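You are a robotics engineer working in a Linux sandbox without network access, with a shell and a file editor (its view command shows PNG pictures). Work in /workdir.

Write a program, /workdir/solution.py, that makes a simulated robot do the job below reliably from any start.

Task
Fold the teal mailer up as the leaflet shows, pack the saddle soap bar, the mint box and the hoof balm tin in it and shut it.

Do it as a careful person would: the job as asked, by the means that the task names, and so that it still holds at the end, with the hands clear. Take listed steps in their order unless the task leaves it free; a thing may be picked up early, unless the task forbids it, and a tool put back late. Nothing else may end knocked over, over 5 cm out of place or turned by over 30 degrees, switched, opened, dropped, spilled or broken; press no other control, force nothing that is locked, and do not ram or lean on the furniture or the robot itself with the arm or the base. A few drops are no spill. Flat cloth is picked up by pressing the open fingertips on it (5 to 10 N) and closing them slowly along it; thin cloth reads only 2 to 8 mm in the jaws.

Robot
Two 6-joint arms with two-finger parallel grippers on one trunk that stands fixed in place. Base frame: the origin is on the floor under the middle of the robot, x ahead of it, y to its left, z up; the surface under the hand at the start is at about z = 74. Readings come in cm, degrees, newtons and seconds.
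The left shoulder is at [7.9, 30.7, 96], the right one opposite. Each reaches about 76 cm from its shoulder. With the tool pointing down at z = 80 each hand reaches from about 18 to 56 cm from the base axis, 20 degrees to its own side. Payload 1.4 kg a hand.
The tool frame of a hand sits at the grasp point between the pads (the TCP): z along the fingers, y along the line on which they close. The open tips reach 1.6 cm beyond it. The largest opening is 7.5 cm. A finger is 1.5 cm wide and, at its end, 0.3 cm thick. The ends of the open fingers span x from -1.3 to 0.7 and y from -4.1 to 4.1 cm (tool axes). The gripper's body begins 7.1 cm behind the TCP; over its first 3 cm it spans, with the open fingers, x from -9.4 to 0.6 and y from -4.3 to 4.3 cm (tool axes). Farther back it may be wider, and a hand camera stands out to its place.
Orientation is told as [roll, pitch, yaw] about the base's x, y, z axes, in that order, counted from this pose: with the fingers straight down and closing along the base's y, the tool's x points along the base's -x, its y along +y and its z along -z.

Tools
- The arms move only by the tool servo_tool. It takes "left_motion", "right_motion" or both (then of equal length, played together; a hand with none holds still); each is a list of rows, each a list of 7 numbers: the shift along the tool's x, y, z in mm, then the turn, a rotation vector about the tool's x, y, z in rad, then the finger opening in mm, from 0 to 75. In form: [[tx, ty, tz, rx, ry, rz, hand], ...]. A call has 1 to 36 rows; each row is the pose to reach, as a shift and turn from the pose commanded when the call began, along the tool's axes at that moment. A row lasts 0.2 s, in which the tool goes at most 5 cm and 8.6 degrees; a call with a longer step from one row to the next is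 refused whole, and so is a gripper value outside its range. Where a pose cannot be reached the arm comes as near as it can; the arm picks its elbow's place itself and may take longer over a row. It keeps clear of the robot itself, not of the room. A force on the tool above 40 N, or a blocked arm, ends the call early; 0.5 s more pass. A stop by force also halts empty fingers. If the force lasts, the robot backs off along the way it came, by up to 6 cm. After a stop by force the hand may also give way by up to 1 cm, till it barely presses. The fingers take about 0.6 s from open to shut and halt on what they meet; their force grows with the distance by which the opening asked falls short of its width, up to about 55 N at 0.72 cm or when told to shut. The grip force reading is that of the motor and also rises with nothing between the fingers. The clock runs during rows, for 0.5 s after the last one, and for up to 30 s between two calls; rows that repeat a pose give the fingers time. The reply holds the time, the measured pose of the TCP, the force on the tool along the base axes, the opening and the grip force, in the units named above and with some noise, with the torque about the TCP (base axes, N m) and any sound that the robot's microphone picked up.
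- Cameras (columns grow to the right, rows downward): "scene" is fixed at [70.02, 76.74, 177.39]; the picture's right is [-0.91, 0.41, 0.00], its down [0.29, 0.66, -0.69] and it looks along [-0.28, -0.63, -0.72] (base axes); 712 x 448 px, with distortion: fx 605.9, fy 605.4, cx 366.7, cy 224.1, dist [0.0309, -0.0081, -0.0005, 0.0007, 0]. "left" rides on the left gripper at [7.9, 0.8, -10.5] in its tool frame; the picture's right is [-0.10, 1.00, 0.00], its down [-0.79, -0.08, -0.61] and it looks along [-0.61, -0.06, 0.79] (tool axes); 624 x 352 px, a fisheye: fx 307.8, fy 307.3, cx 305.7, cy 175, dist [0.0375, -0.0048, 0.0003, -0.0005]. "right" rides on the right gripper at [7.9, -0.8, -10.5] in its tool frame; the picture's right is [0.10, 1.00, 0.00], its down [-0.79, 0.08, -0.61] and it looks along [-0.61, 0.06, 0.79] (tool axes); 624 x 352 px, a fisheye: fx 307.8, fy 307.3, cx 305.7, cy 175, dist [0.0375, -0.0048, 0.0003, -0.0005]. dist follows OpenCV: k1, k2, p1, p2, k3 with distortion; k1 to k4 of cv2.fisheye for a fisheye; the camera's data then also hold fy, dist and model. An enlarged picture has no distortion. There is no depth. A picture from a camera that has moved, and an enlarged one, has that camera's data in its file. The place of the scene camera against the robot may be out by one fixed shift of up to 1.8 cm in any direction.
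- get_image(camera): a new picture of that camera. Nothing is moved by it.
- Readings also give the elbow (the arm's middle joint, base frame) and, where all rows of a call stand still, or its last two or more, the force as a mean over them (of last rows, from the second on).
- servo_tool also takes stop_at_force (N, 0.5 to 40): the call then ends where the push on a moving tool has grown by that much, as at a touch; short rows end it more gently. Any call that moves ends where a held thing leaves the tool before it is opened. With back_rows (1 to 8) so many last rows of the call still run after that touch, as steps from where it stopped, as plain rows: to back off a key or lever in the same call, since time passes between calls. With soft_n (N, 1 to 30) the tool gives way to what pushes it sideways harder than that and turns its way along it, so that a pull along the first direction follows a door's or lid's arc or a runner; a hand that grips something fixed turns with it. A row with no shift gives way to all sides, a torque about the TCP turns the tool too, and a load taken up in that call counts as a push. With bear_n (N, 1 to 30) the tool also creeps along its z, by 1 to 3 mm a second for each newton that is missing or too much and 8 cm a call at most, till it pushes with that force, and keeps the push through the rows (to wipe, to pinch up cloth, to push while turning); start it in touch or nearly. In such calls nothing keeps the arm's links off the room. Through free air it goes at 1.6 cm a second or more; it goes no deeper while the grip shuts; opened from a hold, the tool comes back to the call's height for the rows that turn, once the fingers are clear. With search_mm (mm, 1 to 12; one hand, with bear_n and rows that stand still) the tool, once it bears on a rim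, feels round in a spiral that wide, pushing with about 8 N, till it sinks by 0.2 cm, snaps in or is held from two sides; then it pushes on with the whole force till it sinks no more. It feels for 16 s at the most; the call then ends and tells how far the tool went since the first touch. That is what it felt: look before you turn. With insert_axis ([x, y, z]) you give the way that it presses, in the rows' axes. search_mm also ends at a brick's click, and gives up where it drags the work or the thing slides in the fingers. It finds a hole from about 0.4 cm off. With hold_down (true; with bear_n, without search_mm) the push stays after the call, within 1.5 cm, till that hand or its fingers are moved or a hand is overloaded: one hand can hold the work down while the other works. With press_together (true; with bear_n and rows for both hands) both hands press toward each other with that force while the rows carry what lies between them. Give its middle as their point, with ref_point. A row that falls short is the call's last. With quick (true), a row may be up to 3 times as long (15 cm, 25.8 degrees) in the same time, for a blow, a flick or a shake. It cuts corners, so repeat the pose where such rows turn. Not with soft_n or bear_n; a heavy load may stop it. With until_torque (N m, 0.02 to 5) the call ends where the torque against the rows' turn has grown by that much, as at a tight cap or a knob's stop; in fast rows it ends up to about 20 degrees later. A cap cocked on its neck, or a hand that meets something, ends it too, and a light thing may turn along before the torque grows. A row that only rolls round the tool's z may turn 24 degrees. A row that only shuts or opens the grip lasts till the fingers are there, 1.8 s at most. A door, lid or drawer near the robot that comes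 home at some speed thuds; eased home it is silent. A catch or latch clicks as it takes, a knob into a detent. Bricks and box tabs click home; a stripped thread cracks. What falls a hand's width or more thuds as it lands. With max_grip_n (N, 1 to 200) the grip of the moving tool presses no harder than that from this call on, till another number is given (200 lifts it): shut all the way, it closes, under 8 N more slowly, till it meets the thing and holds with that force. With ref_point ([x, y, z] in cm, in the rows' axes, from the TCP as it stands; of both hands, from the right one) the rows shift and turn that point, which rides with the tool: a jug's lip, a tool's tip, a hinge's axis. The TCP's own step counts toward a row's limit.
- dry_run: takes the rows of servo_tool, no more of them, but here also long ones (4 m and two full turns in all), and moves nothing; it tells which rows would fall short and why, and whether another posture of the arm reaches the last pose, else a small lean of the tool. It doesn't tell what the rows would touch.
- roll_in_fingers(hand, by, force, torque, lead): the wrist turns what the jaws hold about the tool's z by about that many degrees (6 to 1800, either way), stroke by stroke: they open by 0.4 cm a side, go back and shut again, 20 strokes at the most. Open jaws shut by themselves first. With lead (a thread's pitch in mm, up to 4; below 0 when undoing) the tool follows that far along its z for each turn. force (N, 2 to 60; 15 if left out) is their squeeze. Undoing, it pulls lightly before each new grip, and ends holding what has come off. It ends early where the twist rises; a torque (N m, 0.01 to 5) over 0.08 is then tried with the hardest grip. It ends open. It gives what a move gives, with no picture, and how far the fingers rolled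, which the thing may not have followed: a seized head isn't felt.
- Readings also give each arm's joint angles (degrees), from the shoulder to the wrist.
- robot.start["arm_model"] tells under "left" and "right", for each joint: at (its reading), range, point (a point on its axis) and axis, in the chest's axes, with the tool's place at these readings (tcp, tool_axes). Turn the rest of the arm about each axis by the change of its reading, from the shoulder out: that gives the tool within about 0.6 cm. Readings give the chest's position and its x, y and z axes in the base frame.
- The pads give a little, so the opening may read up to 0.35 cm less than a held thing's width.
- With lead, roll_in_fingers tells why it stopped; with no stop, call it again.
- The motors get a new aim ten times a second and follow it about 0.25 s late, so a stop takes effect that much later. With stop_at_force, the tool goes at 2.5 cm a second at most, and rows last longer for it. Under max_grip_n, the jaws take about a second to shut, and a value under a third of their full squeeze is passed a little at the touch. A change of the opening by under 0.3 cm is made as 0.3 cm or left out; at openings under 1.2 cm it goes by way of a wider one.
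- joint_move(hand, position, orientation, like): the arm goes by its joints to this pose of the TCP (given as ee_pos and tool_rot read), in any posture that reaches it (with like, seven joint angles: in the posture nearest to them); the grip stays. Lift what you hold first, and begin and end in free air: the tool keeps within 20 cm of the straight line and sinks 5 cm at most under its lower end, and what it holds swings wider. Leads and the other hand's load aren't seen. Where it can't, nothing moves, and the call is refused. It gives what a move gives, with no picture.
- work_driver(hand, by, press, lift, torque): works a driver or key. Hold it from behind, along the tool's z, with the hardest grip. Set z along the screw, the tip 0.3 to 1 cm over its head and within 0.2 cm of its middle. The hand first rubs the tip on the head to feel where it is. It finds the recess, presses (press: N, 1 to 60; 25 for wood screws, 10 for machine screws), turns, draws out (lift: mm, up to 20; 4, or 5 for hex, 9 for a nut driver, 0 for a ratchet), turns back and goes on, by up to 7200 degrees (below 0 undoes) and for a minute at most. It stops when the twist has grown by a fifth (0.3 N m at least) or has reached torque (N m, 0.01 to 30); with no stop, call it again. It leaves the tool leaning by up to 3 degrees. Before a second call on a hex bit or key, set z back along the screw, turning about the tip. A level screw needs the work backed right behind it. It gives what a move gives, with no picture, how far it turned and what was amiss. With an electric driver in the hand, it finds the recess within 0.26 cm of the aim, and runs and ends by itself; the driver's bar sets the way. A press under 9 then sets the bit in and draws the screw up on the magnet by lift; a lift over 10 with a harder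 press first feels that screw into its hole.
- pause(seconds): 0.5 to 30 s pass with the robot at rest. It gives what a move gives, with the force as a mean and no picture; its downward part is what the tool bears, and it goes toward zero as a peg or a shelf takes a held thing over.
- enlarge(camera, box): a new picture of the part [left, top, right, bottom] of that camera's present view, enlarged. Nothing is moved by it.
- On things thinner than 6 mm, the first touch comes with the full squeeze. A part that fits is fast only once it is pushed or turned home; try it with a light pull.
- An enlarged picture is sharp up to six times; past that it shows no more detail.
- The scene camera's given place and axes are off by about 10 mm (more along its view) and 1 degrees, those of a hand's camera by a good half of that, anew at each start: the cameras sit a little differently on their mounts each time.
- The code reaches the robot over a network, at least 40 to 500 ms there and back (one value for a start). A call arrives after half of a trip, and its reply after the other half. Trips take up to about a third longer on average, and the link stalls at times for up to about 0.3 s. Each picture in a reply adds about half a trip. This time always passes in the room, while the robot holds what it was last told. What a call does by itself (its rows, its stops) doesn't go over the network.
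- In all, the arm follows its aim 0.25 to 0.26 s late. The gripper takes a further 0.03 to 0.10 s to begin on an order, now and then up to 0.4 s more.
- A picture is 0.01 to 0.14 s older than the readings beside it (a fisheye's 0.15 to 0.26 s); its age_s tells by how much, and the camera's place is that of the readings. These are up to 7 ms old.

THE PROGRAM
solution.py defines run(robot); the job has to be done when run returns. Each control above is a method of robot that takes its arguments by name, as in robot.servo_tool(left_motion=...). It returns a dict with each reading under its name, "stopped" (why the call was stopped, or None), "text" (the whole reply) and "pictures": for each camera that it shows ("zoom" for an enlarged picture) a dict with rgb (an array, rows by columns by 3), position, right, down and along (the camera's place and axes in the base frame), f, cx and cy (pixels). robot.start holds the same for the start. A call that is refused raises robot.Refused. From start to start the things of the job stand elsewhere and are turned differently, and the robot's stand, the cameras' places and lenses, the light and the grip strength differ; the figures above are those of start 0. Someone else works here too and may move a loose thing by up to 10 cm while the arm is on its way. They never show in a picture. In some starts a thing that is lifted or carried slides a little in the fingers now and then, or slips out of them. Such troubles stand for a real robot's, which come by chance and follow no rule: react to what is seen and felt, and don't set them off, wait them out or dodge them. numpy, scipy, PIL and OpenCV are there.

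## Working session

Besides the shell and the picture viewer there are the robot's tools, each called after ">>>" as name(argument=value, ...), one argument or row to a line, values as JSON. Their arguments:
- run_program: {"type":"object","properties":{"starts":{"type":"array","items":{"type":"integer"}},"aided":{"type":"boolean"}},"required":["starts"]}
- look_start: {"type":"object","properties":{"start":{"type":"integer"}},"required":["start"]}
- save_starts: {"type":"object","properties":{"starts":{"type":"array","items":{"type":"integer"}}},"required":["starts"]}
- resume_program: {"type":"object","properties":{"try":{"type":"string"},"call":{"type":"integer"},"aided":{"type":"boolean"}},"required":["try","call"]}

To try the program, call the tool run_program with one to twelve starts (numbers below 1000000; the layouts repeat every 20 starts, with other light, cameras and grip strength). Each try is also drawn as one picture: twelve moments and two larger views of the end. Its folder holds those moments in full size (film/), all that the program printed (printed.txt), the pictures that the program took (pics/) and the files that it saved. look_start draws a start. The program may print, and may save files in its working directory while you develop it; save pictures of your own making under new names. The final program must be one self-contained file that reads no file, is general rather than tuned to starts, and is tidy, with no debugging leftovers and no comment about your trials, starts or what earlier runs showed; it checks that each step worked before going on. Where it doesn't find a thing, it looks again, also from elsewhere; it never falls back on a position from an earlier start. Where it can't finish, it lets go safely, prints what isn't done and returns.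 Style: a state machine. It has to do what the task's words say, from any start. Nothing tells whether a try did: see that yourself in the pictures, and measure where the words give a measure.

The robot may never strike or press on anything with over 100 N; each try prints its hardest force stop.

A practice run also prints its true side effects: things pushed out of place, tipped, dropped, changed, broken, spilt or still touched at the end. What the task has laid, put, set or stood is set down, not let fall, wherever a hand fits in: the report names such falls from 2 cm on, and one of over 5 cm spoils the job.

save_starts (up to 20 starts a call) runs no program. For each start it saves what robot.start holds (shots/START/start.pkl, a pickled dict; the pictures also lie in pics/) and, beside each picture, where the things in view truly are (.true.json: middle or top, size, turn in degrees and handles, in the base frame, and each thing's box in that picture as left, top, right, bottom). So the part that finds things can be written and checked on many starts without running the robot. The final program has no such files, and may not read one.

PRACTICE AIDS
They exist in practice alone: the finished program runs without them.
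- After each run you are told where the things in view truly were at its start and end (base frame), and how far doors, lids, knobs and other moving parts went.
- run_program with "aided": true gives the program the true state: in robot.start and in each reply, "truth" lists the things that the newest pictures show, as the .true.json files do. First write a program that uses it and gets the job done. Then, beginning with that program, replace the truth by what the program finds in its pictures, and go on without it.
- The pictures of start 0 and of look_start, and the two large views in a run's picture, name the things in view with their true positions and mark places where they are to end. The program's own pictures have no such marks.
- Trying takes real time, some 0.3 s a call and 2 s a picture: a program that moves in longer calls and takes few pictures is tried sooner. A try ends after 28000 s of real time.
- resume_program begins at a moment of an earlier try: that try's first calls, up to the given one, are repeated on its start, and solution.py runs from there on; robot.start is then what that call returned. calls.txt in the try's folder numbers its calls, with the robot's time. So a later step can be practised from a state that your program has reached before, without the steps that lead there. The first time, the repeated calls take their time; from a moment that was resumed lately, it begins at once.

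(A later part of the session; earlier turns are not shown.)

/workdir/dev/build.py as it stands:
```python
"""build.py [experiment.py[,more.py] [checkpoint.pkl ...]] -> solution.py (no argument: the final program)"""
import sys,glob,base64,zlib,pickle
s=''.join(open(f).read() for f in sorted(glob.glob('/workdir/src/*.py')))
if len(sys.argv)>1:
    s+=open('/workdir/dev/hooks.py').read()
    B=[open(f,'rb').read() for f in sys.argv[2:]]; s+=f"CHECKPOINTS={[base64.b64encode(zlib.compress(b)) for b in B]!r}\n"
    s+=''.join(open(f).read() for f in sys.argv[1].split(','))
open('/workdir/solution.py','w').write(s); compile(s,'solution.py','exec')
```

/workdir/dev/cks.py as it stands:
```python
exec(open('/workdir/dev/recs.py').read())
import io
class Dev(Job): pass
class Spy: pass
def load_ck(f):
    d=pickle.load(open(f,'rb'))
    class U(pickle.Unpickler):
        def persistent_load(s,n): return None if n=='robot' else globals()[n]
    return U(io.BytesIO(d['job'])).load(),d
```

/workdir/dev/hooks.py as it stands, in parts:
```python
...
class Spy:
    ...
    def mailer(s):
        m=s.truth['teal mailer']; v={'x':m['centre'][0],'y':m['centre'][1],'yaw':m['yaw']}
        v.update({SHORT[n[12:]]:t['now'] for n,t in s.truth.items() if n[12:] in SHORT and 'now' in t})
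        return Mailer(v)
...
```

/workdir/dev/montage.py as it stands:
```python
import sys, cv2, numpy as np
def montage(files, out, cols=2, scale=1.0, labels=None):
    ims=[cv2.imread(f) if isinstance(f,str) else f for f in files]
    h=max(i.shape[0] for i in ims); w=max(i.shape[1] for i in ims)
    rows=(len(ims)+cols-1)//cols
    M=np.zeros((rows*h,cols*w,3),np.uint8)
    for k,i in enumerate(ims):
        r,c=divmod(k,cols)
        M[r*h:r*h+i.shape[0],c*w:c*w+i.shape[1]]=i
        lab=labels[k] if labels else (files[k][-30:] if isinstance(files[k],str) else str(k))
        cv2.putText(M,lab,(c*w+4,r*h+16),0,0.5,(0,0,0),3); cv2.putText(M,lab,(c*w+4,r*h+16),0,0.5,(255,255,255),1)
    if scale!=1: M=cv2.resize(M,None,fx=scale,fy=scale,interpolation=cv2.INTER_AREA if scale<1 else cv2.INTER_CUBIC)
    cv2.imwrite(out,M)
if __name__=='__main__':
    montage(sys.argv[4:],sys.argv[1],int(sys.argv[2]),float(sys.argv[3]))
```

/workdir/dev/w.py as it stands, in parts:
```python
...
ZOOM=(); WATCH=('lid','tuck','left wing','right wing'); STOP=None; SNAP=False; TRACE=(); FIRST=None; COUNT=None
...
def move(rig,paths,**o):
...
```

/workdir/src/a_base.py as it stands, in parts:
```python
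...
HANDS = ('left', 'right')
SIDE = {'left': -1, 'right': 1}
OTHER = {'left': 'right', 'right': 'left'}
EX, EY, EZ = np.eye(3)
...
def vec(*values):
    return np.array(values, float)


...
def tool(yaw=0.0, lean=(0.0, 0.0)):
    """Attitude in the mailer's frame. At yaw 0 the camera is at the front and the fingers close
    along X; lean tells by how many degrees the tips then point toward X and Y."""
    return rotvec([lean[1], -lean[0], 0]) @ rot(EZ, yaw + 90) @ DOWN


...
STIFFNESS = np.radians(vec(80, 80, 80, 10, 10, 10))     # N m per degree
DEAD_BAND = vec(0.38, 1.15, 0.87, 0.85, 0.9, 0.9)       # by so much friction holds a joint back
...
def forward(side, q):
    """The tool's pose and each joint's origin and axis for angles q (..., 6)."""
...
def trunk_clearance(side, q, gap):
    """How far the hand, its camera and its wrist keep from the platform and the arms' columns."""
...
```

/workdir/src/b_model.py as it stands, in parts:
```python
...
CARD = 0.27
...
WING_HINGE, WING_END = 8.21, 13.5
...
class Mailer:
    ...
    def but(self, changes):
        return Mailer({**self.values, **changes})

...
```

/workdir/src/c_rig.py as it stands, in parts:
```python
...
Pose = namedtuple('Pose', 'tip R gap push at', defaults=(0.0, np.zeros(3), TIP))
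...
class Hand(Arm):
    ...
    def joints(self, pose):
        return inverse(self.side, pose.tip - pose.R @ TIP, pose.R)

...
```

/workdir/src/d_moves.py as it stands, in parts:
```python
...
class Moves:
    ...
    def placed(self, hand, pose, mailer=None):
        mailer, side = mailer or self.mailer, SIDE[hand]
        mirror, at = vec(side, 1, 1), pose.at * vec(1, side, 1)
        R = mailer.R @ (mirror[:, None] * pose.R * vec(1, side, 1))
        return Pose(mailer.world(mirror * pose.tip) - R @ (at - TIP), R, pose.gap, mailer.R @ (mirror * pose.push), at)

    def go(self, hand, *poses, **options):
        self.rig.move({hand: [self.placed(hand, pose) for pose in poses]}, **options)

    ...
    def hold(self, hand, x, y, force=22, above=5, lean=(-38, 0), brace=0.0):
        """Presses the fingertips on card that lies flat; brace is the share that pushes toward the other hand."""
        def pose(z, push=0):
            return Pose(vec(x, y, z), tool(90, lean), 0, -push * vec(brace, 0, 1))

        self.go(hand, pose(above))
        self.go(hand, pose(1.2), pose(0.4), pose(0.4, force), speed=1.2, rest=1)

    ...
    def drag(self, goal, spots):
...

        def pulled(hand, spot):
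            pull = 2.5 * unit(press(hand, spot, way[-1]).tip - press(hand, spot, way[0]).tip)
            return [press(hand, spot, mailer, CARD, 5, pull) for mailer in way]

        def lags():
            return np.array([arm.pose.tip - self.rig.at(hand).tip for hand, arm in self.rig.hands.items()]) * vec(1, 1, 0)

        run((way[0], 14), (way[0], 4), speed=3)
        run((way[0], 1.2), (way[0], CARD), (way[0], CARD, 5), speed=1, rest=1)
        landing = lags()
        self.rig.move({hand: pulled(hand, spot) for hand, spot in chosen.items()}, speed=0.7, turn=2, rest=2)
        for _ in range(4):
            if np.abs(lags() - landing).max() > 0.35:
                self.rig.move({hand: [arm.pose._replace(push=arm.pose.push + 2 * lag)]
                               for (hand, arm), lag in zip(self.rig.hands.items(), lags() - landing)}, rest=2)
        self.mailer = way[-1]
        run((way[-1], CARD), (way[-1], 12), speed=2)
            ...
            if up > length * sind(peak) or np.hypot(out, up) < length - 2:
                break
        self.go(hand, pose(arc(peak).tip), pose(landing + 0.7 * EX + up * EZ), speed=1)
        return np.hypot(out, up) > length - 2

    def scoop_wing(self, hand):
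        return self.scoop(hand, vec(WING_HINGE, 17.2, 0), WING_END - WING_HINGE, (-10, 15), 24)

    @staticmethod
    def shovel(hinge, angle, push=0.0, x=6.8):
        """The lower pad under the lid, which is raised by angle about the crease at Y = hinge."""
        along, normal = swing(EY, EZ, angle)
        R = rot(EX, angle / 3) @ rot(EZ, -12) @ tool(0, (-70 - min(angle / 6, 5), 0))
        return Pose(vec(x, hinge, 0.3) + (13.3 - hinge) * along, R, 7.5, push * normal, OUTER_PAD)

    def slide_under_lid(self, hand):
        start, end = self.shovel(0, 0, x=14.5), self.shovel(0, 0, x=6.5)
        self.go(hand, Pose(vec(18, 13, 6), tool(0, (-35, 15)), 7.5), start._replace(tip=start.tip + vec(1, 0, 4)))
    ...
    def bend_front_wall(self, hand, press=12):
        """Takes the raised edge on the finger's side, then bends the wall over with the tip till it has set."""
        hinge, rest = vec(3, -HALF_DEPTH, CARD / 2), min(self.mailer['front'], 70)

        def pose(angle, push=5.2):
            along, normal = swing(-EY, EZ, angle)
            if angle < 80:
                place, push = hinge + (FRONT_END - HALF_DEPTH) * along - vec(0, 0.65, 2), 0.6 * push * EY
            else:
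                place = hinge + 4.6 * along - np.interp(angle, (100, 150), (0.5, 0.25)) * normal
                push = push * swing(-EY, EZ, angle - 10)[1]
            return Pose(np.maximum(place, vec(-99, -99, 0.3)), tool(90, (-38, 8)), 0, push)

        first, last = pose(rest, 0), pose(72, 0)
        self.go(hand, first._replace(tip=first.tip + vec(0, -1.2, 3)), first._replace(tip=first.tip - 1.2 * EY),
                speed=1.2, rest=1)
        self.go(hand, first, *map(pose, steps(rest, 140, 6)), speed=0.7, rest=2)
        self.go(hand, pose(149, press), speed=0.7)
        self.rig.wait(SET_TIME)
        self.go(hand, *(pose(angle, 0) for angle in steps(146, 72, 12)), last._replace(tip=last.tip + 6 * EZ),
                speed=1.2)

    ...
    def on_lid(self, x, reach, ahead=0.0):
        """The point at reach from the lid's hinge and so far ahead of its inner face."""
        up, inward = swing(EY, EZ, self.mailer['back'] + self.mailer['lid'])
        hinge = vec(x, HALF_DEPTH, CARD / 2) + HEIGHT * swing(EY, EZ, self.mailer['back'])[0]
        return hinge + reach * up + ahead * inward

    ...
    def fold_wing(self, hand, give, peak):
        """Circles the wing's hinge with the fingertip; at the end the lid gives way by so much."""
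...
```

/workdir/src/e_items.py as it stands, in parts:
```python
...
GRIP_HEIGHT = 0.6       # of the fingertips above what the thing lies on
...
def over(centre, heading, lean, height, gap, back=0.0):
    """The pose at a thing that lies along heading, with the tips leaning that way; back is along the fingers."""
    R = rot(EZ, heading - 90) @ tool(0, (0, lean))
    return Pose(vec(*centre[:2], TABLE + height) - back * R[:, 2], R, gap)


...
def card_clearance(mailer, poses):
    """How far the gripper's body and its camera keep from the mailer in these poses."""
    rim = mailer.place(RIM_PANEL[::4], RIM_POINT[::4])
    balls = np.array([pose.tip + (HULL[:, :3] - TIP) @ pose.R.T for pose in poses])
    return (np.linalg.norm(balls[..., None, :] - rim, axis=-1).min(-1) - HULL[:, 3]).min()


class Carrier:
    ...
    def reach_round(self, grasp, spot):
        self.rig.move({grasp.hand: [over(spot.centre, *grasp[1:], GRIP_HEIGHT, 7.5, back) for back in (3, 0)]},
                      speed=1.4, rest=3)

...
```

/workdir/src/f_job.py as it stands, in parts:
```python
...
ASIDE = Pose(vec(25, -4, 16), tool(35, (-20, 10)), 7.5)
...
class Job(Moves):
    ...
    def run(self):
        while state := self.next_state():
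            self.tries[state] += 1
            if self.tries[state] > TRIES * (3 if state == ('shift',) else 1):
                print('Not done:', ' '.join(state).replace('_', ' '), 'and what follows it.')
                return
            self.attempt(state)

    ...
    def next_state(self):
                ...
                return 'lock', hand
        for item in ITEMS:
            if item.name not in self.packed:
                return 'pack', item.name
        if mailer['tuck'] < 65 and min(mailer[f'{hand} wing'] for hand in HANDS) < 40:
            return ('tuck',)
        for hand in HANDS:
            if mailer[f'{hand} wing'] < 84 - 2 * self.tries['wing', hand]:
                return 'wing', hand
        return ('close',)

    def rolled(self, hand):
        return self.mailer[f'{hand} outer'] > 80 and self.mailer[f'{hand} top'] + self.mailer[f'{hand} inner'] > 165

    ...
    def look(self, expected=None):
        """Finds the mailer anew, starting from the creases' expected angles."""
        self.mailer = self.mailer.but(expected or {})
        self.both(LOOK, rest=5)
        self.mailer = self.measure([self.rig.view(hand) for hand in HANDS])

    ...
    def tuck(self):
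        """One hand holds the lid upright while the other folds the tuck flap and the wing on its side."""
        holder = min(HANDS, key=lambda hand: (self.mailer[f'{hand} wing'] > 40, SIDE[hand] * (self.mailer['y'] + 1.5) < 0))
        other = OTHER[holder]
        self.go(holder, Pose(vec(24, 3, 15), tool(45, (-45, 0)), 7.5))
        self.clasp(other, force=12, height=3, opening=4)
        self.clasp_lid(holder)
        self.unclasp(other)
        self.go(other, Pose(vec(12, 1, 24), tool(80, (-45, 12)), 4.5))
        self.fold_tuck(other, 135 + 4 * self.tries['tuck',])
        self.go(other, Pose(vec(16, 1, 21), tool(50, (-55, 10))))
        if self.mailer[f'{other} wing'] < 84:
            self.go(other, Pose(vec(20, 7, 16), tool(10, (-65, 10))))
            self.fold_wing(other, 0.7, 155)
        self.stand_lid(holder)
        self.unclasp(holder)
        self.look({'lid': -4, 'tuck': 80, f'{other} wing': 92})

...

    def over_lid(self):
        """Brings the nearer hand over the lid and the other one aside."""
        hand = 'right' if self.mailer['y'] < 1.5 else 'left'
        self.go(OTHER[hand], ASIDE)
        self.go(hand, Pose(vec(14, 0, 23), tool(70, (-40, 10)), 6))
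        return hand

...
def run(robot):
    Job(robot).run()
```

```bash
cd /workdir; for r in 099_start17 100_start14 101_start5; do echo == $r; cat runs/$r/log.txt | cut -c1-220; done
```

```text
== 099_start17
389 t1038 close
    392 take_lid r tip=[-0.4  7.8 20.5] e=[-0.3 -0.  -0.1] dR=[0. 0. 0.] g=6.02
        M(40.9,-1.3,74.1,-92) tuck=97 lid=-17 rw=81 lw=99 back=89
    394 take_lid r tip=[-0.   7.4 17.3] e=[ 0.  -0.4 -0.3] dR=[-0. -1.  0.] g=6.02
        M(40.9,-1.3,74.1,-92) tuck=103 lid=-17 rw=81 lw=99 back=89
   ! 396 stopped in row 24 (right hand): the held thing left the tool; the commanded pose is now the measured one ['stopped in row 24 (right hand): the held thing left the tool; the commanded pose is now the measured one
    397 take_lid r tip=[ 0.2  0.6 12.9] e=[ 0.3 -0.1 -0.1] dR=[-1. -0. -0.] g=3.68
        M(41.3,-1.3,74.1,-92) tuck=116 lid=26 rw=84 lw=98 back=90 front=90
    399 take_lid r tip=[ 0.1  0.2 12.8] e=[ 0.2 -0.5  0.1] dR=[-1. -0. -0.] g=2.85
        M(41.7,-1.3,74.1,-91) tuck=116 lid=36 rw=87 lw=98 front=90 back=90
   ! 401 stopped in row 5 (right hand): the held thing left the tool; the commanded pose is now the measured one ['stopped in row 5 (right hand): the held thing left the tool; the commanded pose is now the measured one']
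    402 lower_lid r tip=[ 0.5 -3.1  7.5] e=[ 0.6 -0.9 -1. ] dR=[-2. -2.  0.] g=2.82
        M(41.8,-1.3,74.1,-91) tuck=110 lid=76 front=91 rw=89 lw=98 back=91
    404 lower_lid r tip=[ 0.4 -3.4  8.6] e=[ 0.5  0.3 -0.7] dR=[ 1. -1. -1.] g=4.83
        M(41.8,-1.3,74.1,-91) tuck=101 lid=77 front=90 rw=89 lw=98 back=91
    406 press_lid r tip=[ 0.4 -3.6  8.2] e=[0.5 0.4 0.9] dR=[ 1. -1. -1.] g=5.09
        M(41.8,-1.3,74.1,-91) tuck=100 lid=78 front=90 rw=89 lw=99 back=91
    409 let_go r tip=[-0.4 -3.2 12.6] e=[-0.3  0.8  0.2] dR=[ 2.  0. -1.] g=5.12
        M(41.7,-1.2,74.1,-91) tuck=97 lid=50 rw=88 front=90 lw=98 back=91
  saw a0.78 M(41.2,-0.8,-90) front=90 back=93 lid=43 tuck=103 lfe=90 lbe=90 lw=96 lo=90 lt=90 li=90 rfe=90 rbe=90 rw=86 ro=90 rt=90 ri=90 | [ 0.16 -0.01 -0.62] tuck+6 lt+10 li-9 rt+6 ri-5
== 100_start14
251 t660 side left
   ! 271 stopped in row 7 (left hand): the held thing left the tool; the commanded pose is now the measured one ['stopped in row 7 (left hand): the held thing left the tool; the commanded pose is now the measured one']
   ! 273 None ['heard: click']
  saw a0.76 M(39.8,-0.0,-89) front=89 back=90 lid=-42 lfe=90 lbe=90 lo=90 lt=90 li=90 rfe=85 rbe=90 rw=9 ro=91 rt=91 ri=90 | [ 0.14 -0.1   0.68] lt+10 li-9 rt+10 ri-9
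277 t727 lock left
    279 press_ridge l tip=[ 8.4 -0.1 11.3] e=[-0.2 -0.1  0. ] dR=[-0.  0. -0.] g=0.00
        M(39.2,0.5,74.1,-89) lt=80 li=99 lo=90 front=90 back=89
    281 press_ridge l tip=[ 8.5 -0.1  6.7] e=[-0.1 -0.1  0.1] dR=[-0.  0. -0.] g=0.00
        M(39.2,0.5,74.1,-89) lt=80 li=99 lo=90 front=90 back=89
    283 press_ridge l tip=[ 8.3 -0.   6.5] e=[-0.3 -0.  -0.1] dR=[ 0. -0. -0.] g=0.00
        M(39.2,0.5,74.1,-89) lt=83 li=96 lo=90 front=90 back=89
    285 press_ridge l tip=[ 8.3 -0.1  6.3] e=[-0.3 -0.1 -0.3] dR=[-0. -0. -1.] g=0.00
        M(39.2,0.5,74.2,-89) lt=94 li=85 lo=90 front=90 back=89
    287 press_ridge l tip=[ 8.3 -0.1  6.3] e=[-0.3 -0.1 -0.3] dR=[-0.  0. -1.] g=0.00
        M(39.2,0.5,74.2,-89) lt=95 li=84 lo=90 front=90 back=89
    289 press_ridge l tip=[ 8.4 -0.1  6.2] e=[-0.2 -0.1 -0.4] dR=[-0.  0. -1.] g=0.00
        M(39.2,0.5,74.2,-89) lt=95 li=84 lo=90 front=90 back=89
    291 let_go l tip=[ 8.3  0.3 12. ] e=[-0.3  0.3  0.4] dR=[ 1. -0. -1.] g=0.00
        M(39.2,0.6,74.2,-88) lt=95 li=84 lo=90 front=90 back=89
  saw a0.78 M(39.7,0.1,-89) front=89 back=91 lid=-43 lfe=90 lbe=90 lo=92 lt=90 li=90 rfe=85 rbe=90 rw=9 ro=91 rt=91 ri=90 | [ 0.09 -0.1  -0.15] lt-5 li+6 rt+10 ri-9
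== 101_start5
147 t333 front_wall
    149 hold l tip=[5.7 1.8 4.9] e=[ 0.2  0.  -0.1] dR=[-0.  0.  1.] g=0.00
        M(38.3,0.3,74.1,-91) back=87 front=20
    151 hold l tip=[6.  1.1 0. ] e=[ 0.5 -0.7 -0.4] dR=[-1.  1. -0.] g=0.00
        M(38.3,0.3,74.1,-91) back=87 front=20
   ! 153 stopped in row 18 (right hand): the force on the tool passed its limit at 40 N (the readings are from after the stop); the commanded pose is now the measured one []
    153 bend_front_wall r tip=[  3.6 -13.    0.6] e=[0. 0. 0.] dR=[0. 0. 0.] g=0.00
        M(38.3,0.3,74.1,-91) front=20 back=87
front_wall - stopped in row 18 (right hand): the force on the tool passed its limit at 40 N (the readings are from after the stop); the commanded pose is now the measured one
  saw a0.91 M(38.1,0.2,-92) front=20 back=87 lid=-38 tuck=-3 lfe=4 lbe=-39 rfe=3 rbe=-39 rw=10 | [-0.01 -0.08 -0.21] 
```

```bash
cd /workdir; tail -12 runs/101_start5/calls.txt | cut -c1-400; ls runs/101_start5/pics runs/099_start17/pics; cat > /tmp/a.py <<'E'
exec(open('/workdir/dev/cks.py').read())
job,d=load_ck('/workdir/runs/086_start5/ck_147.pkl')
m=job.mailer; print(m.values)
for Y,z in ((-10,10),(-12.9,3.3),(-12.9,.3)):
    p=job.placed('right',Pose(vec(3,Y,z),tool(90,(-38,8))))
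    q,mg=job.rig.hands['right'].joints(p); ch=forward(1,q)
    J=np.vstack([np.cross(ch.axes,(ch.tcp-ch.origins)/100).T,ch.axes.T])
    A=np.linalg.inv(J.T)[:3]; tau=STIFFNESS*DEAD_BAND
    print(q.round(0),mg,trunk_clearance(1,q,0),'F per band',(A*tau).round(1),np.abs(A*tau).sum(1))
E
OMP_NUM_THREADS=1 python3 /tmp/a.py
```

```text
147 333.1 s get_image
148 334.9 s servo_tool
149 337.3 s servo_tool
150 337.3 s enlarge
151 340.9 s servo_tool
152 341.0 s enlarge
153 345.2 s servo_tool
154 345.3 s enlarge
155 347.7 s servo_tool
156 350.9 s servo_tool
157 350.9 s get_image
158 351.0 s get_image
runs/099_start17/pics:
447_right.json
447_right.png
451_zoom.json
451_zoom.png
453_zoom.json
453_zoom.png
456_zoom.json
456_zoom.png
458_zoom.json
458_zoom.png
461_zoom.json
461_zoom.png
463_zoom.json
463_zoom.png
465_zoom.json
465_zoom.png
468_zoom.json
468_zoom.png
470_left.json
470_left.png
471_right.json
471_right.png

runs/101_start5/pics:
182_right.json
182_right.png
185_zoom.json
185_zoom.png
187_zoom.json
187_zoom.png
189_zoom.json
189_zoom.png
193_left.json
193_left.png
194_right.json
194_right.png
{'front': np.float64(19.9722930679185), 'back': np.float64(86.72953581894662), 'lid': np.float64(-37.61448513761224), 'tuck': np.float64(-2.737874889003539), 'left front ear': np.float64(4.134874264831252), 'left back ear': np.float64(-38.06312472827459), 'left wing': np.float64(1.011357866174444), 'left outer': np.float64(-0.1737533732838398), 'left top': np.float64(0.9226478945826214), 'left inner': np.float64(0.570778793426994), 'right front ear': np.float64(2.8010843427774557), 'right back ear': np.float64(-39.01650608658676), 'right wing': np.float64(10.49319611764388), 'right outer': np.float64(0.6763824371042575), 'right top': np.float64(0.43723285818383956), 'right inner':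 np.float64(0.4209985036849889), 'x': np.float64(38.03015769680586), 'y': np.float64(0.13522895598266174), 'yaw': np.float64(-91.97212075803114)}
[ 46.   3. 138.   4.  72. -36.] 36.56415105864008 6.730065549868429 F per band [[-1.4  4.2 -3.6  0.2 -0.2 -0.4]
 [ 1.3  4.1 -3.1 -0.1  0.2  0.3]
 [ 0.  -4.5 -2.4  0.7  0.  -0. ]] [9.87 9.25 7.66]
[ 51.  13. 149. -18.  74. -32.] 26.29120811483037 1.5047937957973372 F per band [[-1.6  2.8 -3.4  0.3 -0.3 -0.4]
 [ 1.3  3.5 -3.7  0.   0.2  0.3]
 [-0.  -7.3 -1.1  0.8 -0.  -0. ]] [8.72 9.1  9.21]
[ 51.  22. 150. -28.  74. -32.] 25.3042019808029 1.4368901688906675 F per band [[-1.6  2.  -3.4  0.3 -0.3 -0.4]
 [ 1.3  2.7 -3.8  0.1  0.2  0.3]
 [-0.  -8.1 -0.3  0.8 -0.  -0. ]] [8.02 8.41 9.19]
```

```bash
cd /workdir; python3 dev/montage.py view/a.png 2 0.8 runs/101_start5/pics/18{7,9}_zoom.png $(ls runs/101_start5/film/* | tail -4 | head -2); ls runs/101_start5/film
```

```text
00_333s.png
01_333s.png
02_333s.png
03_351s.png
04_351s.png
05_351s.png
06_351s.png
07_351s.png
08_351s.png
09_351s.png
10_351s.png
11_351s.png
```

View /workdir/view/a.png

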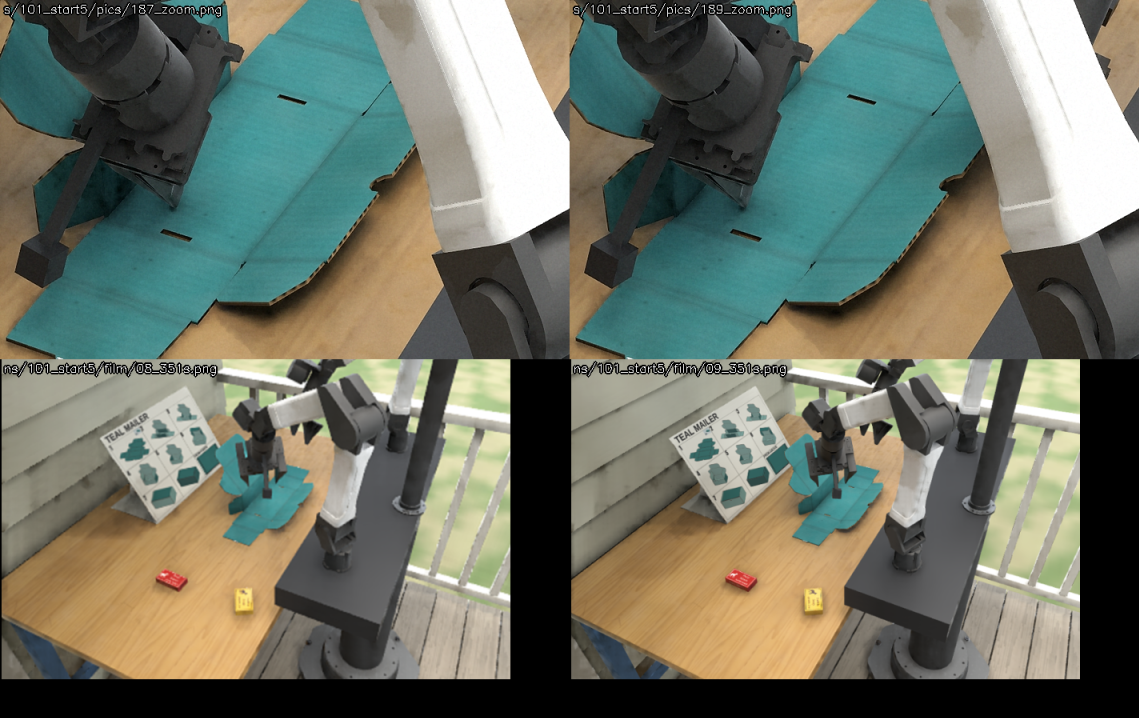

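```bash
cd /workdir; python3 dev/montage.py view/a.png 3 0.7 runs/099_start17/pics/4{51,56,58,61,65,68}_zoom.png runs/099_start17/pics/47{0_left,1_right}.png runs/099_start17/pics/447_right.png
```

```text
(no output)
```

View /workdir/view/a.png

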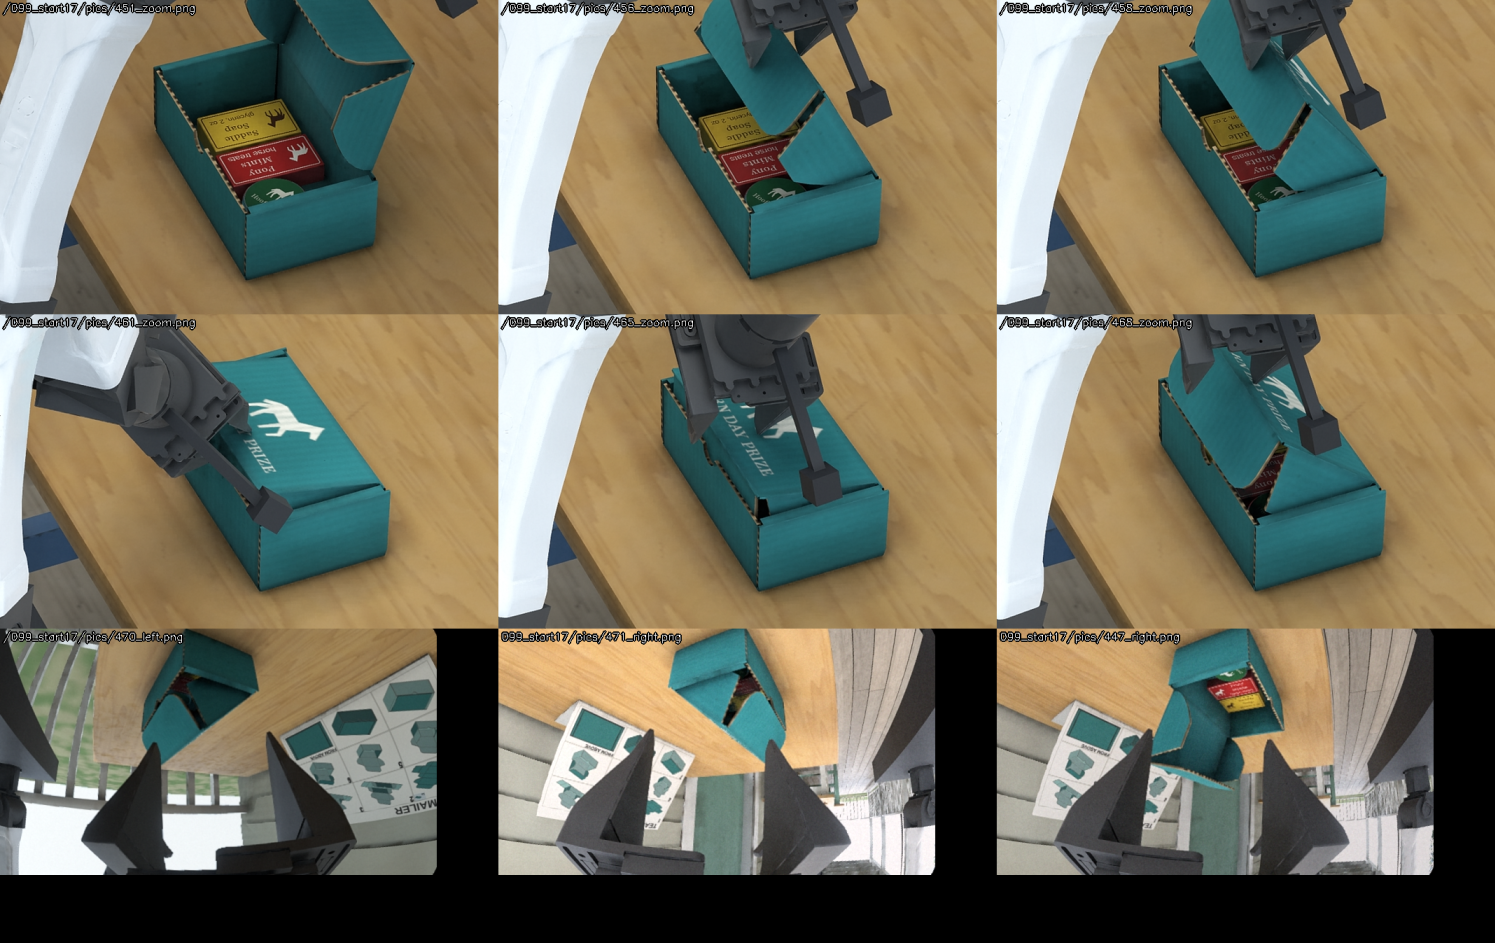

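```bash
cd /workdir; python3 - <<'E'
p='src/d_moves.py'; s=open(p).read()
s=s.replace('''    @staticmethod
    def on_closing_lid(''','''    def ease_wing(self, hand):
        """Closes the jaws loosely round a wing that leans in, and so sets it square: else it would land on the goods."""
        def pose(x, gap, away=0.0):
            R = tool(0, (0, 66))
            return Pose(self.on_lid(x, 5, 3.8) - away * R[:, 2], R, gap)

        self.go(hand, Pose(vec(14, -6, 16), tool(20, (-10, 45)), 4.5), pose(7.5, 4.5, 5))
        self.go(hand, pose(7.5, 4.5), speed=1.2, rest=1)
        self.go(hand, pose(WING_HINGE + 0.55, 0.9), speed=0.3, rest=3)
        self.go(hand, pose(WING_HINGE + 0.3, 3.5), speed=0.6, rest=1)
        self.go(hand, pose(WING_HINGE + 0.3, 3.5, 5), Pose(vec(14, -6, 16), tool(20, (-10, 45)), 4.5), speed=2)

    @staticmethod
    def on_closing_lid(''')
s=s.replace("""        self.go(hand, pose(above))
        self.go(hand, pose(1.2), pose(0.4), pose(0.4, force), speed=1.2, rest=1)""","""        self.go(hand, pose(above), pose(2))
        self.go(hand, pose(0.5), pose(0.5), pose(0.4, force), speed=0.5, rest=1)""")
s=s.replace("""        run((way[0], 14), (way[0], 4), speed=3)
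        run((way[0], 1.2), (way[0], CARD), (way[0], CARD, 5), speed=1, rest=1)""","""        run((way[0], 14), (way[0], 5), (way[0], 2.5), speed=3)
        run((way[0], CARD), (way[0], CARD, 5), speed=0.6, rest=1)""")
s=s.replace("return Pose(np.maximum(place, vec(-99, -99, 0.3)), tool(90, (-38, 8)), 0, push)","return Pose(np.maximum(place, vec(-99, -99, 0.7)), tool(90, (-38, 8)), 0, push)")
s=s.replace("""        self.go(hand, first._replace(tip=first.tip + vec(0, -1.2, 3)), first._replace(tip=first.tip - 1.2 * EY),
                speed=1.2, rest=1)""","""        self.go(hand, first._replace(tip=first.tip + vec(0, -1.2, 2.5)), speed=1.5)
        self.go(hand, first._replace(tip=first.tip - 1.2 * EY), speed=0.5, rest=1)""")
open(p,'w').write(s)
p='src/e_items.py'; s=open(p).read()
s=s.replace("""        self.rig.move({grasp.hand: [over(spot.centre, *grasp[1:], GRIP_HEIGHT, 7.5, back) for back in (3, 0)]},
                      speed=1.4, rest=3)""","""        self.rig.move({grasp.hand: [over(spot.centre, *grasp[1:], GRIP_HEIGHT, 7.5, back) for back in (2.5, 1.5, 0.9, 0.4, 0)]},
                      speed=1.4, rest=3)""")
open(p,'w').write(s)
p='src/f_job.py'; s=open(p).read()
s=s.replace("""                return 'wing', hand
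        return ('close',)""","""                return 'wing', hand
        for hand in HANDS:
            if mailer[f'{hand} wing'] > 94 + 2 * self.tries['square_wing', hand]:
                return 'square_wing', hand
        return ('close',)""")
s=s.replace("""    def over_lid(self):""","""    def square_wing(self, hand):
        self.go(OTHER[hand], ASIDE)
        self.ease_wing(hand)
        self.look({f'{hand} wing': 89})

    def over_lid(self):""")
s=s.replace("self.fold_wing(other, 0.7, 155)","self.fold_wing(other, 0.7, 152)")
open(p,'w').write(s)
E
cat > /tmp/a.py <<'E'
exec(open('/workdir/dev/cks.py').read())
job,d=load_ck('/workdir/runs/086_start17/ck_389.pkl')
for dx,dy in ((0,0),(-4.5,0),(-2,5),(-2,-5)):
  m=job.mailer.but({'x':41+dx,'y':dy})
  for hand in HANDS:
    out=[]
    for p in [Pose(vec(14, -6, 16), tool(20, (-10, 45)), 4.5)]+[Pose(job.on_lid(8,5,3.8)-a*tool(0,(0,66))[:,2],tool(0,(0,66)),4.5) for a in (5,0)]:
        P=job.placed(hand,p,m); q,mg=job.rig.hands[hand].joints(P); out.append(f'{q.round(0)} {mg:.0f} {trunk_clearance(SIDE[hand],q,4.5):.1f} c{card_clearance(m,[P]):.1f}')
    print(dx,dy,hand,*out)
E
python3 dev/build.py; OMP_NUM_THREADS=1 python3 /tmp/a.py; head -5 dev/recs.py
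```

```text
0 0 left [ 36. -13. 142.   8. 106.   8.] 33 6.1 c15.1 [ 49.   7. 143. -27. 133.  24.] 32 5.3 c8.9 [ 43.  17. 138. -34. 127.  20.] 37 9.8 c4.0
0 0 right [ 38. -14. 142.   9. 109.  12.] 33 5.7 c15.2 [ 50.   7. 142. -24. 136.  27.] 33 5.0 c8.9 [ 44.  17. 137. -32. 130.  22.] 38 9.5 c4.0
-4.5 0 left [ 43. -22. 147.  13. 111.  14.] 28 4.8 c15.1 [ 57.   1. 148. -21. 139.  30.] 27 0.9 c8.9 [ 49.  12. 145. -33. 133.  24.] 30 5.3 c4.0
-4.5 0 right [ 46. -22. 147.  15. 114.  18.] 28 4.8 c15.2 [ 58.   2. 147. -17. 142.  34.] 28 0.6 c8.9 [ 50.  12. 144. -30. 136.  27.] 31 5.0 c4.0
-2 5 left [ 28. -25. 150.  10. 100.   2.] 25 5.2 c15.1 [ 45.  -3. 155. -30. 129.  21.] 20 3.3 c8.9 [ 38.   9. 150. -40. 123.  17.] 25 7.8 c4.0
-2 5 right [ 50.  -8. 137.  12. 117.  21.] 38 5.0 c15.2 [ 59.  13. 134. -14. 142.  35.] 36 3.0 c8.9 [ 52.  21. 130. -24. 137.  29.] 41 7.5 c4.0
-2 -5 left [ 48.  -9. 137.  10. 114.  18.] 38 5.2 c15.1 [ 58.  12. 135. -18. 140.  32.] 38 3.3 c8.9 [ 51.  21. 131. -27. 135.  26.] 43 7.8 c4.0
-2 -5 right [ 30. -26. 150.  12. 103.   6.] 25 5.0 c15.2 [ 46.  -3. 154. -27. 132.  24.] 21 3.0 c8.9 [ 39.   9. 149. -38. 126.  19.] 26 7.5 c4.0
exec(open('/workdir/dev/lab.py').read())
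import pickle,sys,os,time
sys.path.insert(0,'/workdir/dev'); from montage import montage
SHORT={'front wall':'front','back wall':'back','lid':'lid','tuck flap':'tuck'}
for _h in HANDS: SHORT.update({f'{_h} front ear':f'{_h} front ear',f'{_h} back ear':f'{_h} back ear',f'{_h} lid wing':f'{_h} wing',f'{_h} outer wall':f'{_h} outer',f'{_h} wall top':f'{_h} top',f'{_h} inner wall':f'{_h} inner'})
```

```bash
cd /workdir; cat > dev/o.py <<'E'
COUNT=3
def FIRST(job):
    global TRACE,SNAP,ZOOM,WATCH,COUNT
    job.tries['wing','right']=1
    TRACE=('ease_wing',); SNAP='z'; ZOOM=((0,3,9),12); WATCH=('lid','tuck','left wing','right wing')
E
python3 dev/build.py dev/w.py,dev/o.py runs/086_start17/ck_389.pkl
```

```text
(no output)
```

>>> resume_program(
  try="086_start17",
  call=389,
  aided=true,
)

```text
start 17: the program ran to its end; ended at 1141 s after 42 calls; force stops 0; side effects: none; picture: runs/102_start17/film.png
truly, at the start (base frame, cm): teal mailer middle [41.3, 3.2, 74.1], turned -95.0 degrees; saddle soap bar middle [66.3, 24.6, 74.9], turned -105.0 degrees; teal mailer inside top [41.7, 3.1, 74.3], turned -95.0 degrees; mint box middle [42.4, 34.7, 74.8], turned 145.0 degrees; hoof balm tin middle [41.2, -30.2, 74.9], turned -155.0 degrees; teal mailer right front ear middle [32.2, -7.3, 74.1], turned to -0.0 degrees (shut 90.0, open 0.0); teal mailer right outer wall middle [40.2, -9.3, 74.1], turned to -0.0 degrees (shut 90.0, open 0.0); teal mailer right wall top middle [39.9, -12.8, 74.1], turned to -0.0 degrees (shut 90.0, open 0.0); teal mailer right inner wall middle [39.6, -16.1, 74.1], turned to -0.0 degrees (shut 90.0, open 0.0); teal mailer front wall middle [33.1, 3.9, 74.1], turned to 0.0 degrees (shut 90.0, open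 0.0); teal mailer right back ear middle [48.5, -8.7, 74.1], turned to 0.0 degrees (shut 90.0, open 0.0); teal mailer back wall middle [49.6, 2.5, 74.1], turned to -0.0 degrees (shut 90.0, open 0.0); teal mailer left front ear middle [34.1, 15.1, 74.1], turned to -0.0 degrees (shut 90.0, open 0.0); teal mailer right lid wing middle [56.8, -8.7, 74.1], turned to 0.0 degrees (shut 90.0, open 0.0); teal mailer left outer wall middle [42.4, 15.6, 74.1], turned to -0.0 degrees (shut 90.0, open 0.0); teal mailer lid middle [57.7, 1.8, 74.1], turned to -0.0 degrees (shut 90.0, open 0.0)
truly, at the end (base frame, cm): teal mailer middle [38.9, -1.4, 74.1], turned -95.0 degrees; saddle soap bar middle [40.6, 3.8, 75.2], turned 173.0 degrees; teal mailer inside top [39.3, -1.4, 74.3], turned -95.0 degrees; mint box middle [40.0, -0.8, 75.1], turned 174.0 degrees; hoof balm tin middle [38.3, -5.3, 75.2], turned -71.0 degrees; teal mailer right wall top middle [38.1, -10.4, 80.5], turned to 83.4 degrees (shut 90.0, open 0.0); teal mailer left wall top middle [39.7, 7.6, 80.5], turned to 80.5 degrees (shut 90.0, open 0.0); teal mailer right lid wing middle [37.7, -9.6, 79.8], turned to 88.6 degrees (shut 90.0, open 0.0); teal mailer left lid wing middle [39.2, 6.9, 79.8], turned to 89.5 degrees (shut 90.0, open 0.0); teal mailer right outer wall middle [38.1, -10.7, 77.3], turned to 89.6 degrees (shut 90.0, open 0.0); teal mailer right inner wall middle [38.1, -10.0, 77.5], turned to 95.9 degrees (shut 90.0, open 0.0); teal mailer left outer wall middle [39.7, 7.9, 77.3], turned to 89.6 degrees (shut 90.0, open 0.0); teal mailer left inner wall middle [39.6, 7.2, 77.5], turned to 98.7 degrees (shut 90.0, open 0.0); teal mailer left back ear middle [42.5, 7.4, 77.1], turned to 89.5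 degrees (shut 90.0, open 0.0); teal mailer lid middle [39.1, -1.4, 82.0], turned to 70.6 degrees (shut 90.0, open 0.0); teal mailer tuck flap middle [34.2, -1.0, 80.8], turned to 103.6 degrees (shut 90.0, open 0.0)
truly, parts that move: teal mailer right front ear turns from 90 (shut) to 0 (open) degrees: -0 at the start, -0 to -0 on the way, -0 at the end; teal mailer right outer wall turns from 90 (shut) to 0 (open) degrees: -0 at the start, -0 to 89.6 on the way, 89.6 at the end; teal mailer right wall top turns from 90 (shut) to 0 (open) degrees: -0 at the start, -0 to 83.4 on the way, 83.4 at the end; teal mailer right inner wall turns from 90 (shut) to 0 (open) degrees: -0 at the start, -0 to 98 on the way, 95.9 at the end; teal mailer front wall turns from 90 (shut) to 0 (open) degrees: 0 at the start, 0 to 90.1 on the way, 89.4 at the end; teal mailer right back ear turns from 90 (shut) to 0 (open) degrees: 0 at the start, 0 to 0 on the way, 0 at the end; teal mailer back wall turns from 90 (shut) to 0 (open) degrees: -0 at the start, -0 to 91.2 on the way, 91.1 at the end; teal mailer left front ear turns from 90 (shut) to 0 (open) degrees: -0 at the start, -0 to -0 on the way, -0 at the end
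```

```bash
cd /workdir; cat runs/102_start17/log.txt | cut -c1-200
```

```text
389 t1038 square_wing left
    391 ease_wing l tip=[ 7.6 -1.8 13.7] e=[ 0.1 -0.4 -0.7] dR=[-2.  1. -1.] g=4.51
        M(40.9,-1.3,74.1,-92) lw=99 tuck=97 lid=-17 rw=81
    393 ease_wing l tip=[ 7.5  3.  12.3] e=[ 0.  -0.1 -0. ] dR=[-0.  0. -0.] g=4.51
        M(40.9,-1.3,74.1,-92) lw=99 lid=-17 tuck=97 rw=81
    395 ease_wing l tip=[ 8.7  3.1 12.5] e=[-0.1 -0.   0.1] dR=[ 0.  0. -1.] g=0.99
        M(40.9,-1.3,74.1,-92) lw=90 tuck=97 lid=-16 rw=81
    397 ease_wing l tip=[ 8.5  3.3 12.7] e=[0.  0.2 0.4] dR=[ 1. -0. -0.] g=3.52
        M(40.9,-1.3,74.1,-92) lw=90 tuck=97 lid=-16 rw=81
    399 ease_wing l tip=[13.9 -5.4 16.6] e=[-0.1  0.6  0.6] dR=[ 2. -1.  1.] g=4.54
        M(40.9,-1.3,74.1,-92) lw=90 tuck=97 rw=81 lid=-16
  saw a0.81 M(40.4,-0.9,-91) front=89 back=90 lid=-17 tuck=98 lfe=90 lbe=90 lw=91 lo=90 lt=90 li=90 rfe=90 rbe=90 rw=83 ro=90 rt=90 ri=90 | [ 0.16  0.04 -0.59] lt+10 li-9 rt+9 ri-8
403 t1058 close
  saw a0.72 M(38.9,-0.7,-94) front=90 back=90 lid=33 tuck=97 lfe=90 lbe=90 lw=94 lo=90 lt=90 li=90 rfe=90 rbe=90 rw=96 ro=90 rt=90 ri=90 | [ 0.14 -0.03 -0.19] lt+10 li-9 rw+10 rt+7 ri-6
417 t1101 close
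  saw a0.86 M(38.4,-1.1,-94) front=89 back=92 lid=69 tuck=106 lfe=90 lbe=90 lw=90 lo=90 lt=90 li=90 rfe=90 rbe=90 rw=90 ro=90 rt=90 ri=90 | [ 0.1  -0.12 -0.41] lt+10 li-9 rt+7 ri-6
```

```bash
cd /workdir; cat > dev/o.py <<'E'
COUNT=3
def FIRST(job):
    global TRACE,SNAP,ZOOM,WATCH,COUNT
    job.tries['wing','right']=1
    TRACE=('take_lid','lower_lid','press_lid'); SNAP='z'; ZOOM=((0,0,7),11); WATCH=('front','back','lid','tuck','left wing','right wing')
E
python3 dev/build.py dev/w.py,dev/o.py runs/086_start17/ck_389.pkl
```

```text
(no output)
```

>>> resume_program(
  try="086_start17",
  call=389,
  aided=true,
)

```text
start 17: the program ran to its end; ended at 1144 s after 53 calls; force stops 0; side effects: none; picture: runs/103_start17/film.png
truly, at the start (base frame, cm): teal mailer middle [41.3, 3.2, 74.1], turned -95.0 degrees; saddle soap bar middle [66.3, 24.6, 74.9], turned -105.0 degrees; teal mailer inside top [41.7, 3.1, 74.3], turned -95.0 degrees; mint box middle [42.4, 34.7, 74.8], turned 145.0 degrees; hoof balm tin middle [41.2, -30.2, 74.9], turned -155.0 degrees; teal mailer right front ear middle [32.2, -7.3, 74.1], turned to -0.0 degrees (shut 90.0, open 0.0); teal mailer right outer wall middle [40.2, -9.3, 74.1], turned to -0.0 degrees (shut 90.0, open 0.0); teal mailer right wall top middle [39.9, -12.8, 74.1], turned to -0.0 degrees (shut 90.0, open 0.0); teal mailer right inner wall middle [39.6, -16.1, 74.1], turned to -0.0 degrees (shut 90.0, open 0.0); teal mailer front wall middle [33.1, 3.9, 74.1], turned to 0.0 degrees (shut 90.0, open 0.0); teal mailer right back ear middle [48.5, -8.7, 74.1], turned to 0.0 degrees (shut 90.0, open 0.0); teal mailer back wall middle [49.6, 2.5, 74.1], turned to -0.0 degrees (shut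 90.0, open 0.0); teal mailer left front ear middle [34.1, 15.1, 74.1], turned to -0.0 degrees (shut 90.0, open 0.0); teal mailer right lid wing middle [56.8, -8.7, 74.1], turned to 0.0 degrees (shut 90.0, open 0.0); teal mailer left outer wall middle [42.4, 15.6, 74.1], turned to -0.0 degrees (shut 90.0, open 0.0); teal mailer lid middle [57.7, 1.8, 74.1], turned to -0.0 degrees (shut 90.0, open 0.0)
truly, at the end (base frame, cm): teal mailer middle [39.7, -1.0, 74.1], turned -94.0 degrees; mint box middle [40.9, -0.4, 75.1], turned 176.0 degrees; teal mailer left wall top middle [40.2, 8.0, 80.5], turned to 80.6 degrees (shut 90.0, open 0.0); teal mailer right wall top middle [39.1, -10.0, 80.5], turned to 83.3 degrees (shut 90.0, open 0.0); teal mailer left lid wing middle [39.8, 7.2, 79.8], turned to 89.4 degrees (shut 90.0, open 0.0); teal mailer right lid wing middle [38.7, -9.3, 79.8], turned to 88.6 degrees (shut 90.0, open 0.0); teal mailer left front ear middle [37.3, 8.1, 77.2], turned to 89.5 degrees (shut 90.0, open 0.0); teal mailer left outer wall middle [40.3, 8.3, 77.3], turned to 89.6 degrees (shut 90.0, open 0.0); teal mailer left inner wall middle [40.2, 7.6, 77.5], turned to 98.7 degrees (shut 90.0, open 0.0); teal mailer right outer wall middle [39.1, -10.4, 77.3], turned to 89.6 degrees (shut 90.0, open 0.0); teal mailer right inner wall middle [39.2, -9.7, 77.5], turned to 96.0 degrees (shut 90.0, open 0.0); teal mailer tuck flap middle [35.0, -0.8, 80.8], turned to 103.6 degrees (shut 90.0, open 0.0); teal mailer lid middle [40.0, -1.1, 82.0], turned to 70.7 degrees (shut 90.0, open 0.0); teal mailer front wall middle [34.5, -0.7, 77.3], turned to 89.4 degrees (shut 90.0, open 0.0); teal mailer back wall middle [44.8, -1.4, 77.3], turned to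 91.2 degrees (shut 90.0, open 0.0)
truly, parts that move: teal mailer right front ear turns from 90 (shut) to 0 (open) degrees: -0 at the start, -0 to -0 on the way, -0 at the end; teal mailer right outer wall turns from 90 (shut) to 0 (open) degrees: -0 at the start, -0 to 89.6 on the way, 89.6 at the end; teal mailer right wall top turns from 90 (shut) to 0 (open) degrees: -0 at the start, -0 to 83.3 on the way, 83.3 at the end; teal mailer right inner wall turns from 90 (shut) to 0 (open) degrees: -0 at the start, -0 to 98 on the way, 96 at the end; teal mailer front wall turns from 90 (shut) to 0 (open) degrees: 0 at the start, 0 to 90.9 on the way, 89.4 at the end; teal mailer right back ear turns from 90 (shut) to 0 (open) degrees: 0 at the start, 0 to 0 on the way, 0 at the end; teal mailer back wall turns from 90 (shut) to 0 (open) degrees: -0 at the start, -0 to 91.2 on the way, 91.2 at the end; teal mailer left front ear turns from 90 (shut) to 0 (open) degrees: -0 at the start, -0 to 89.5 on the way, 89.5 at the end
```

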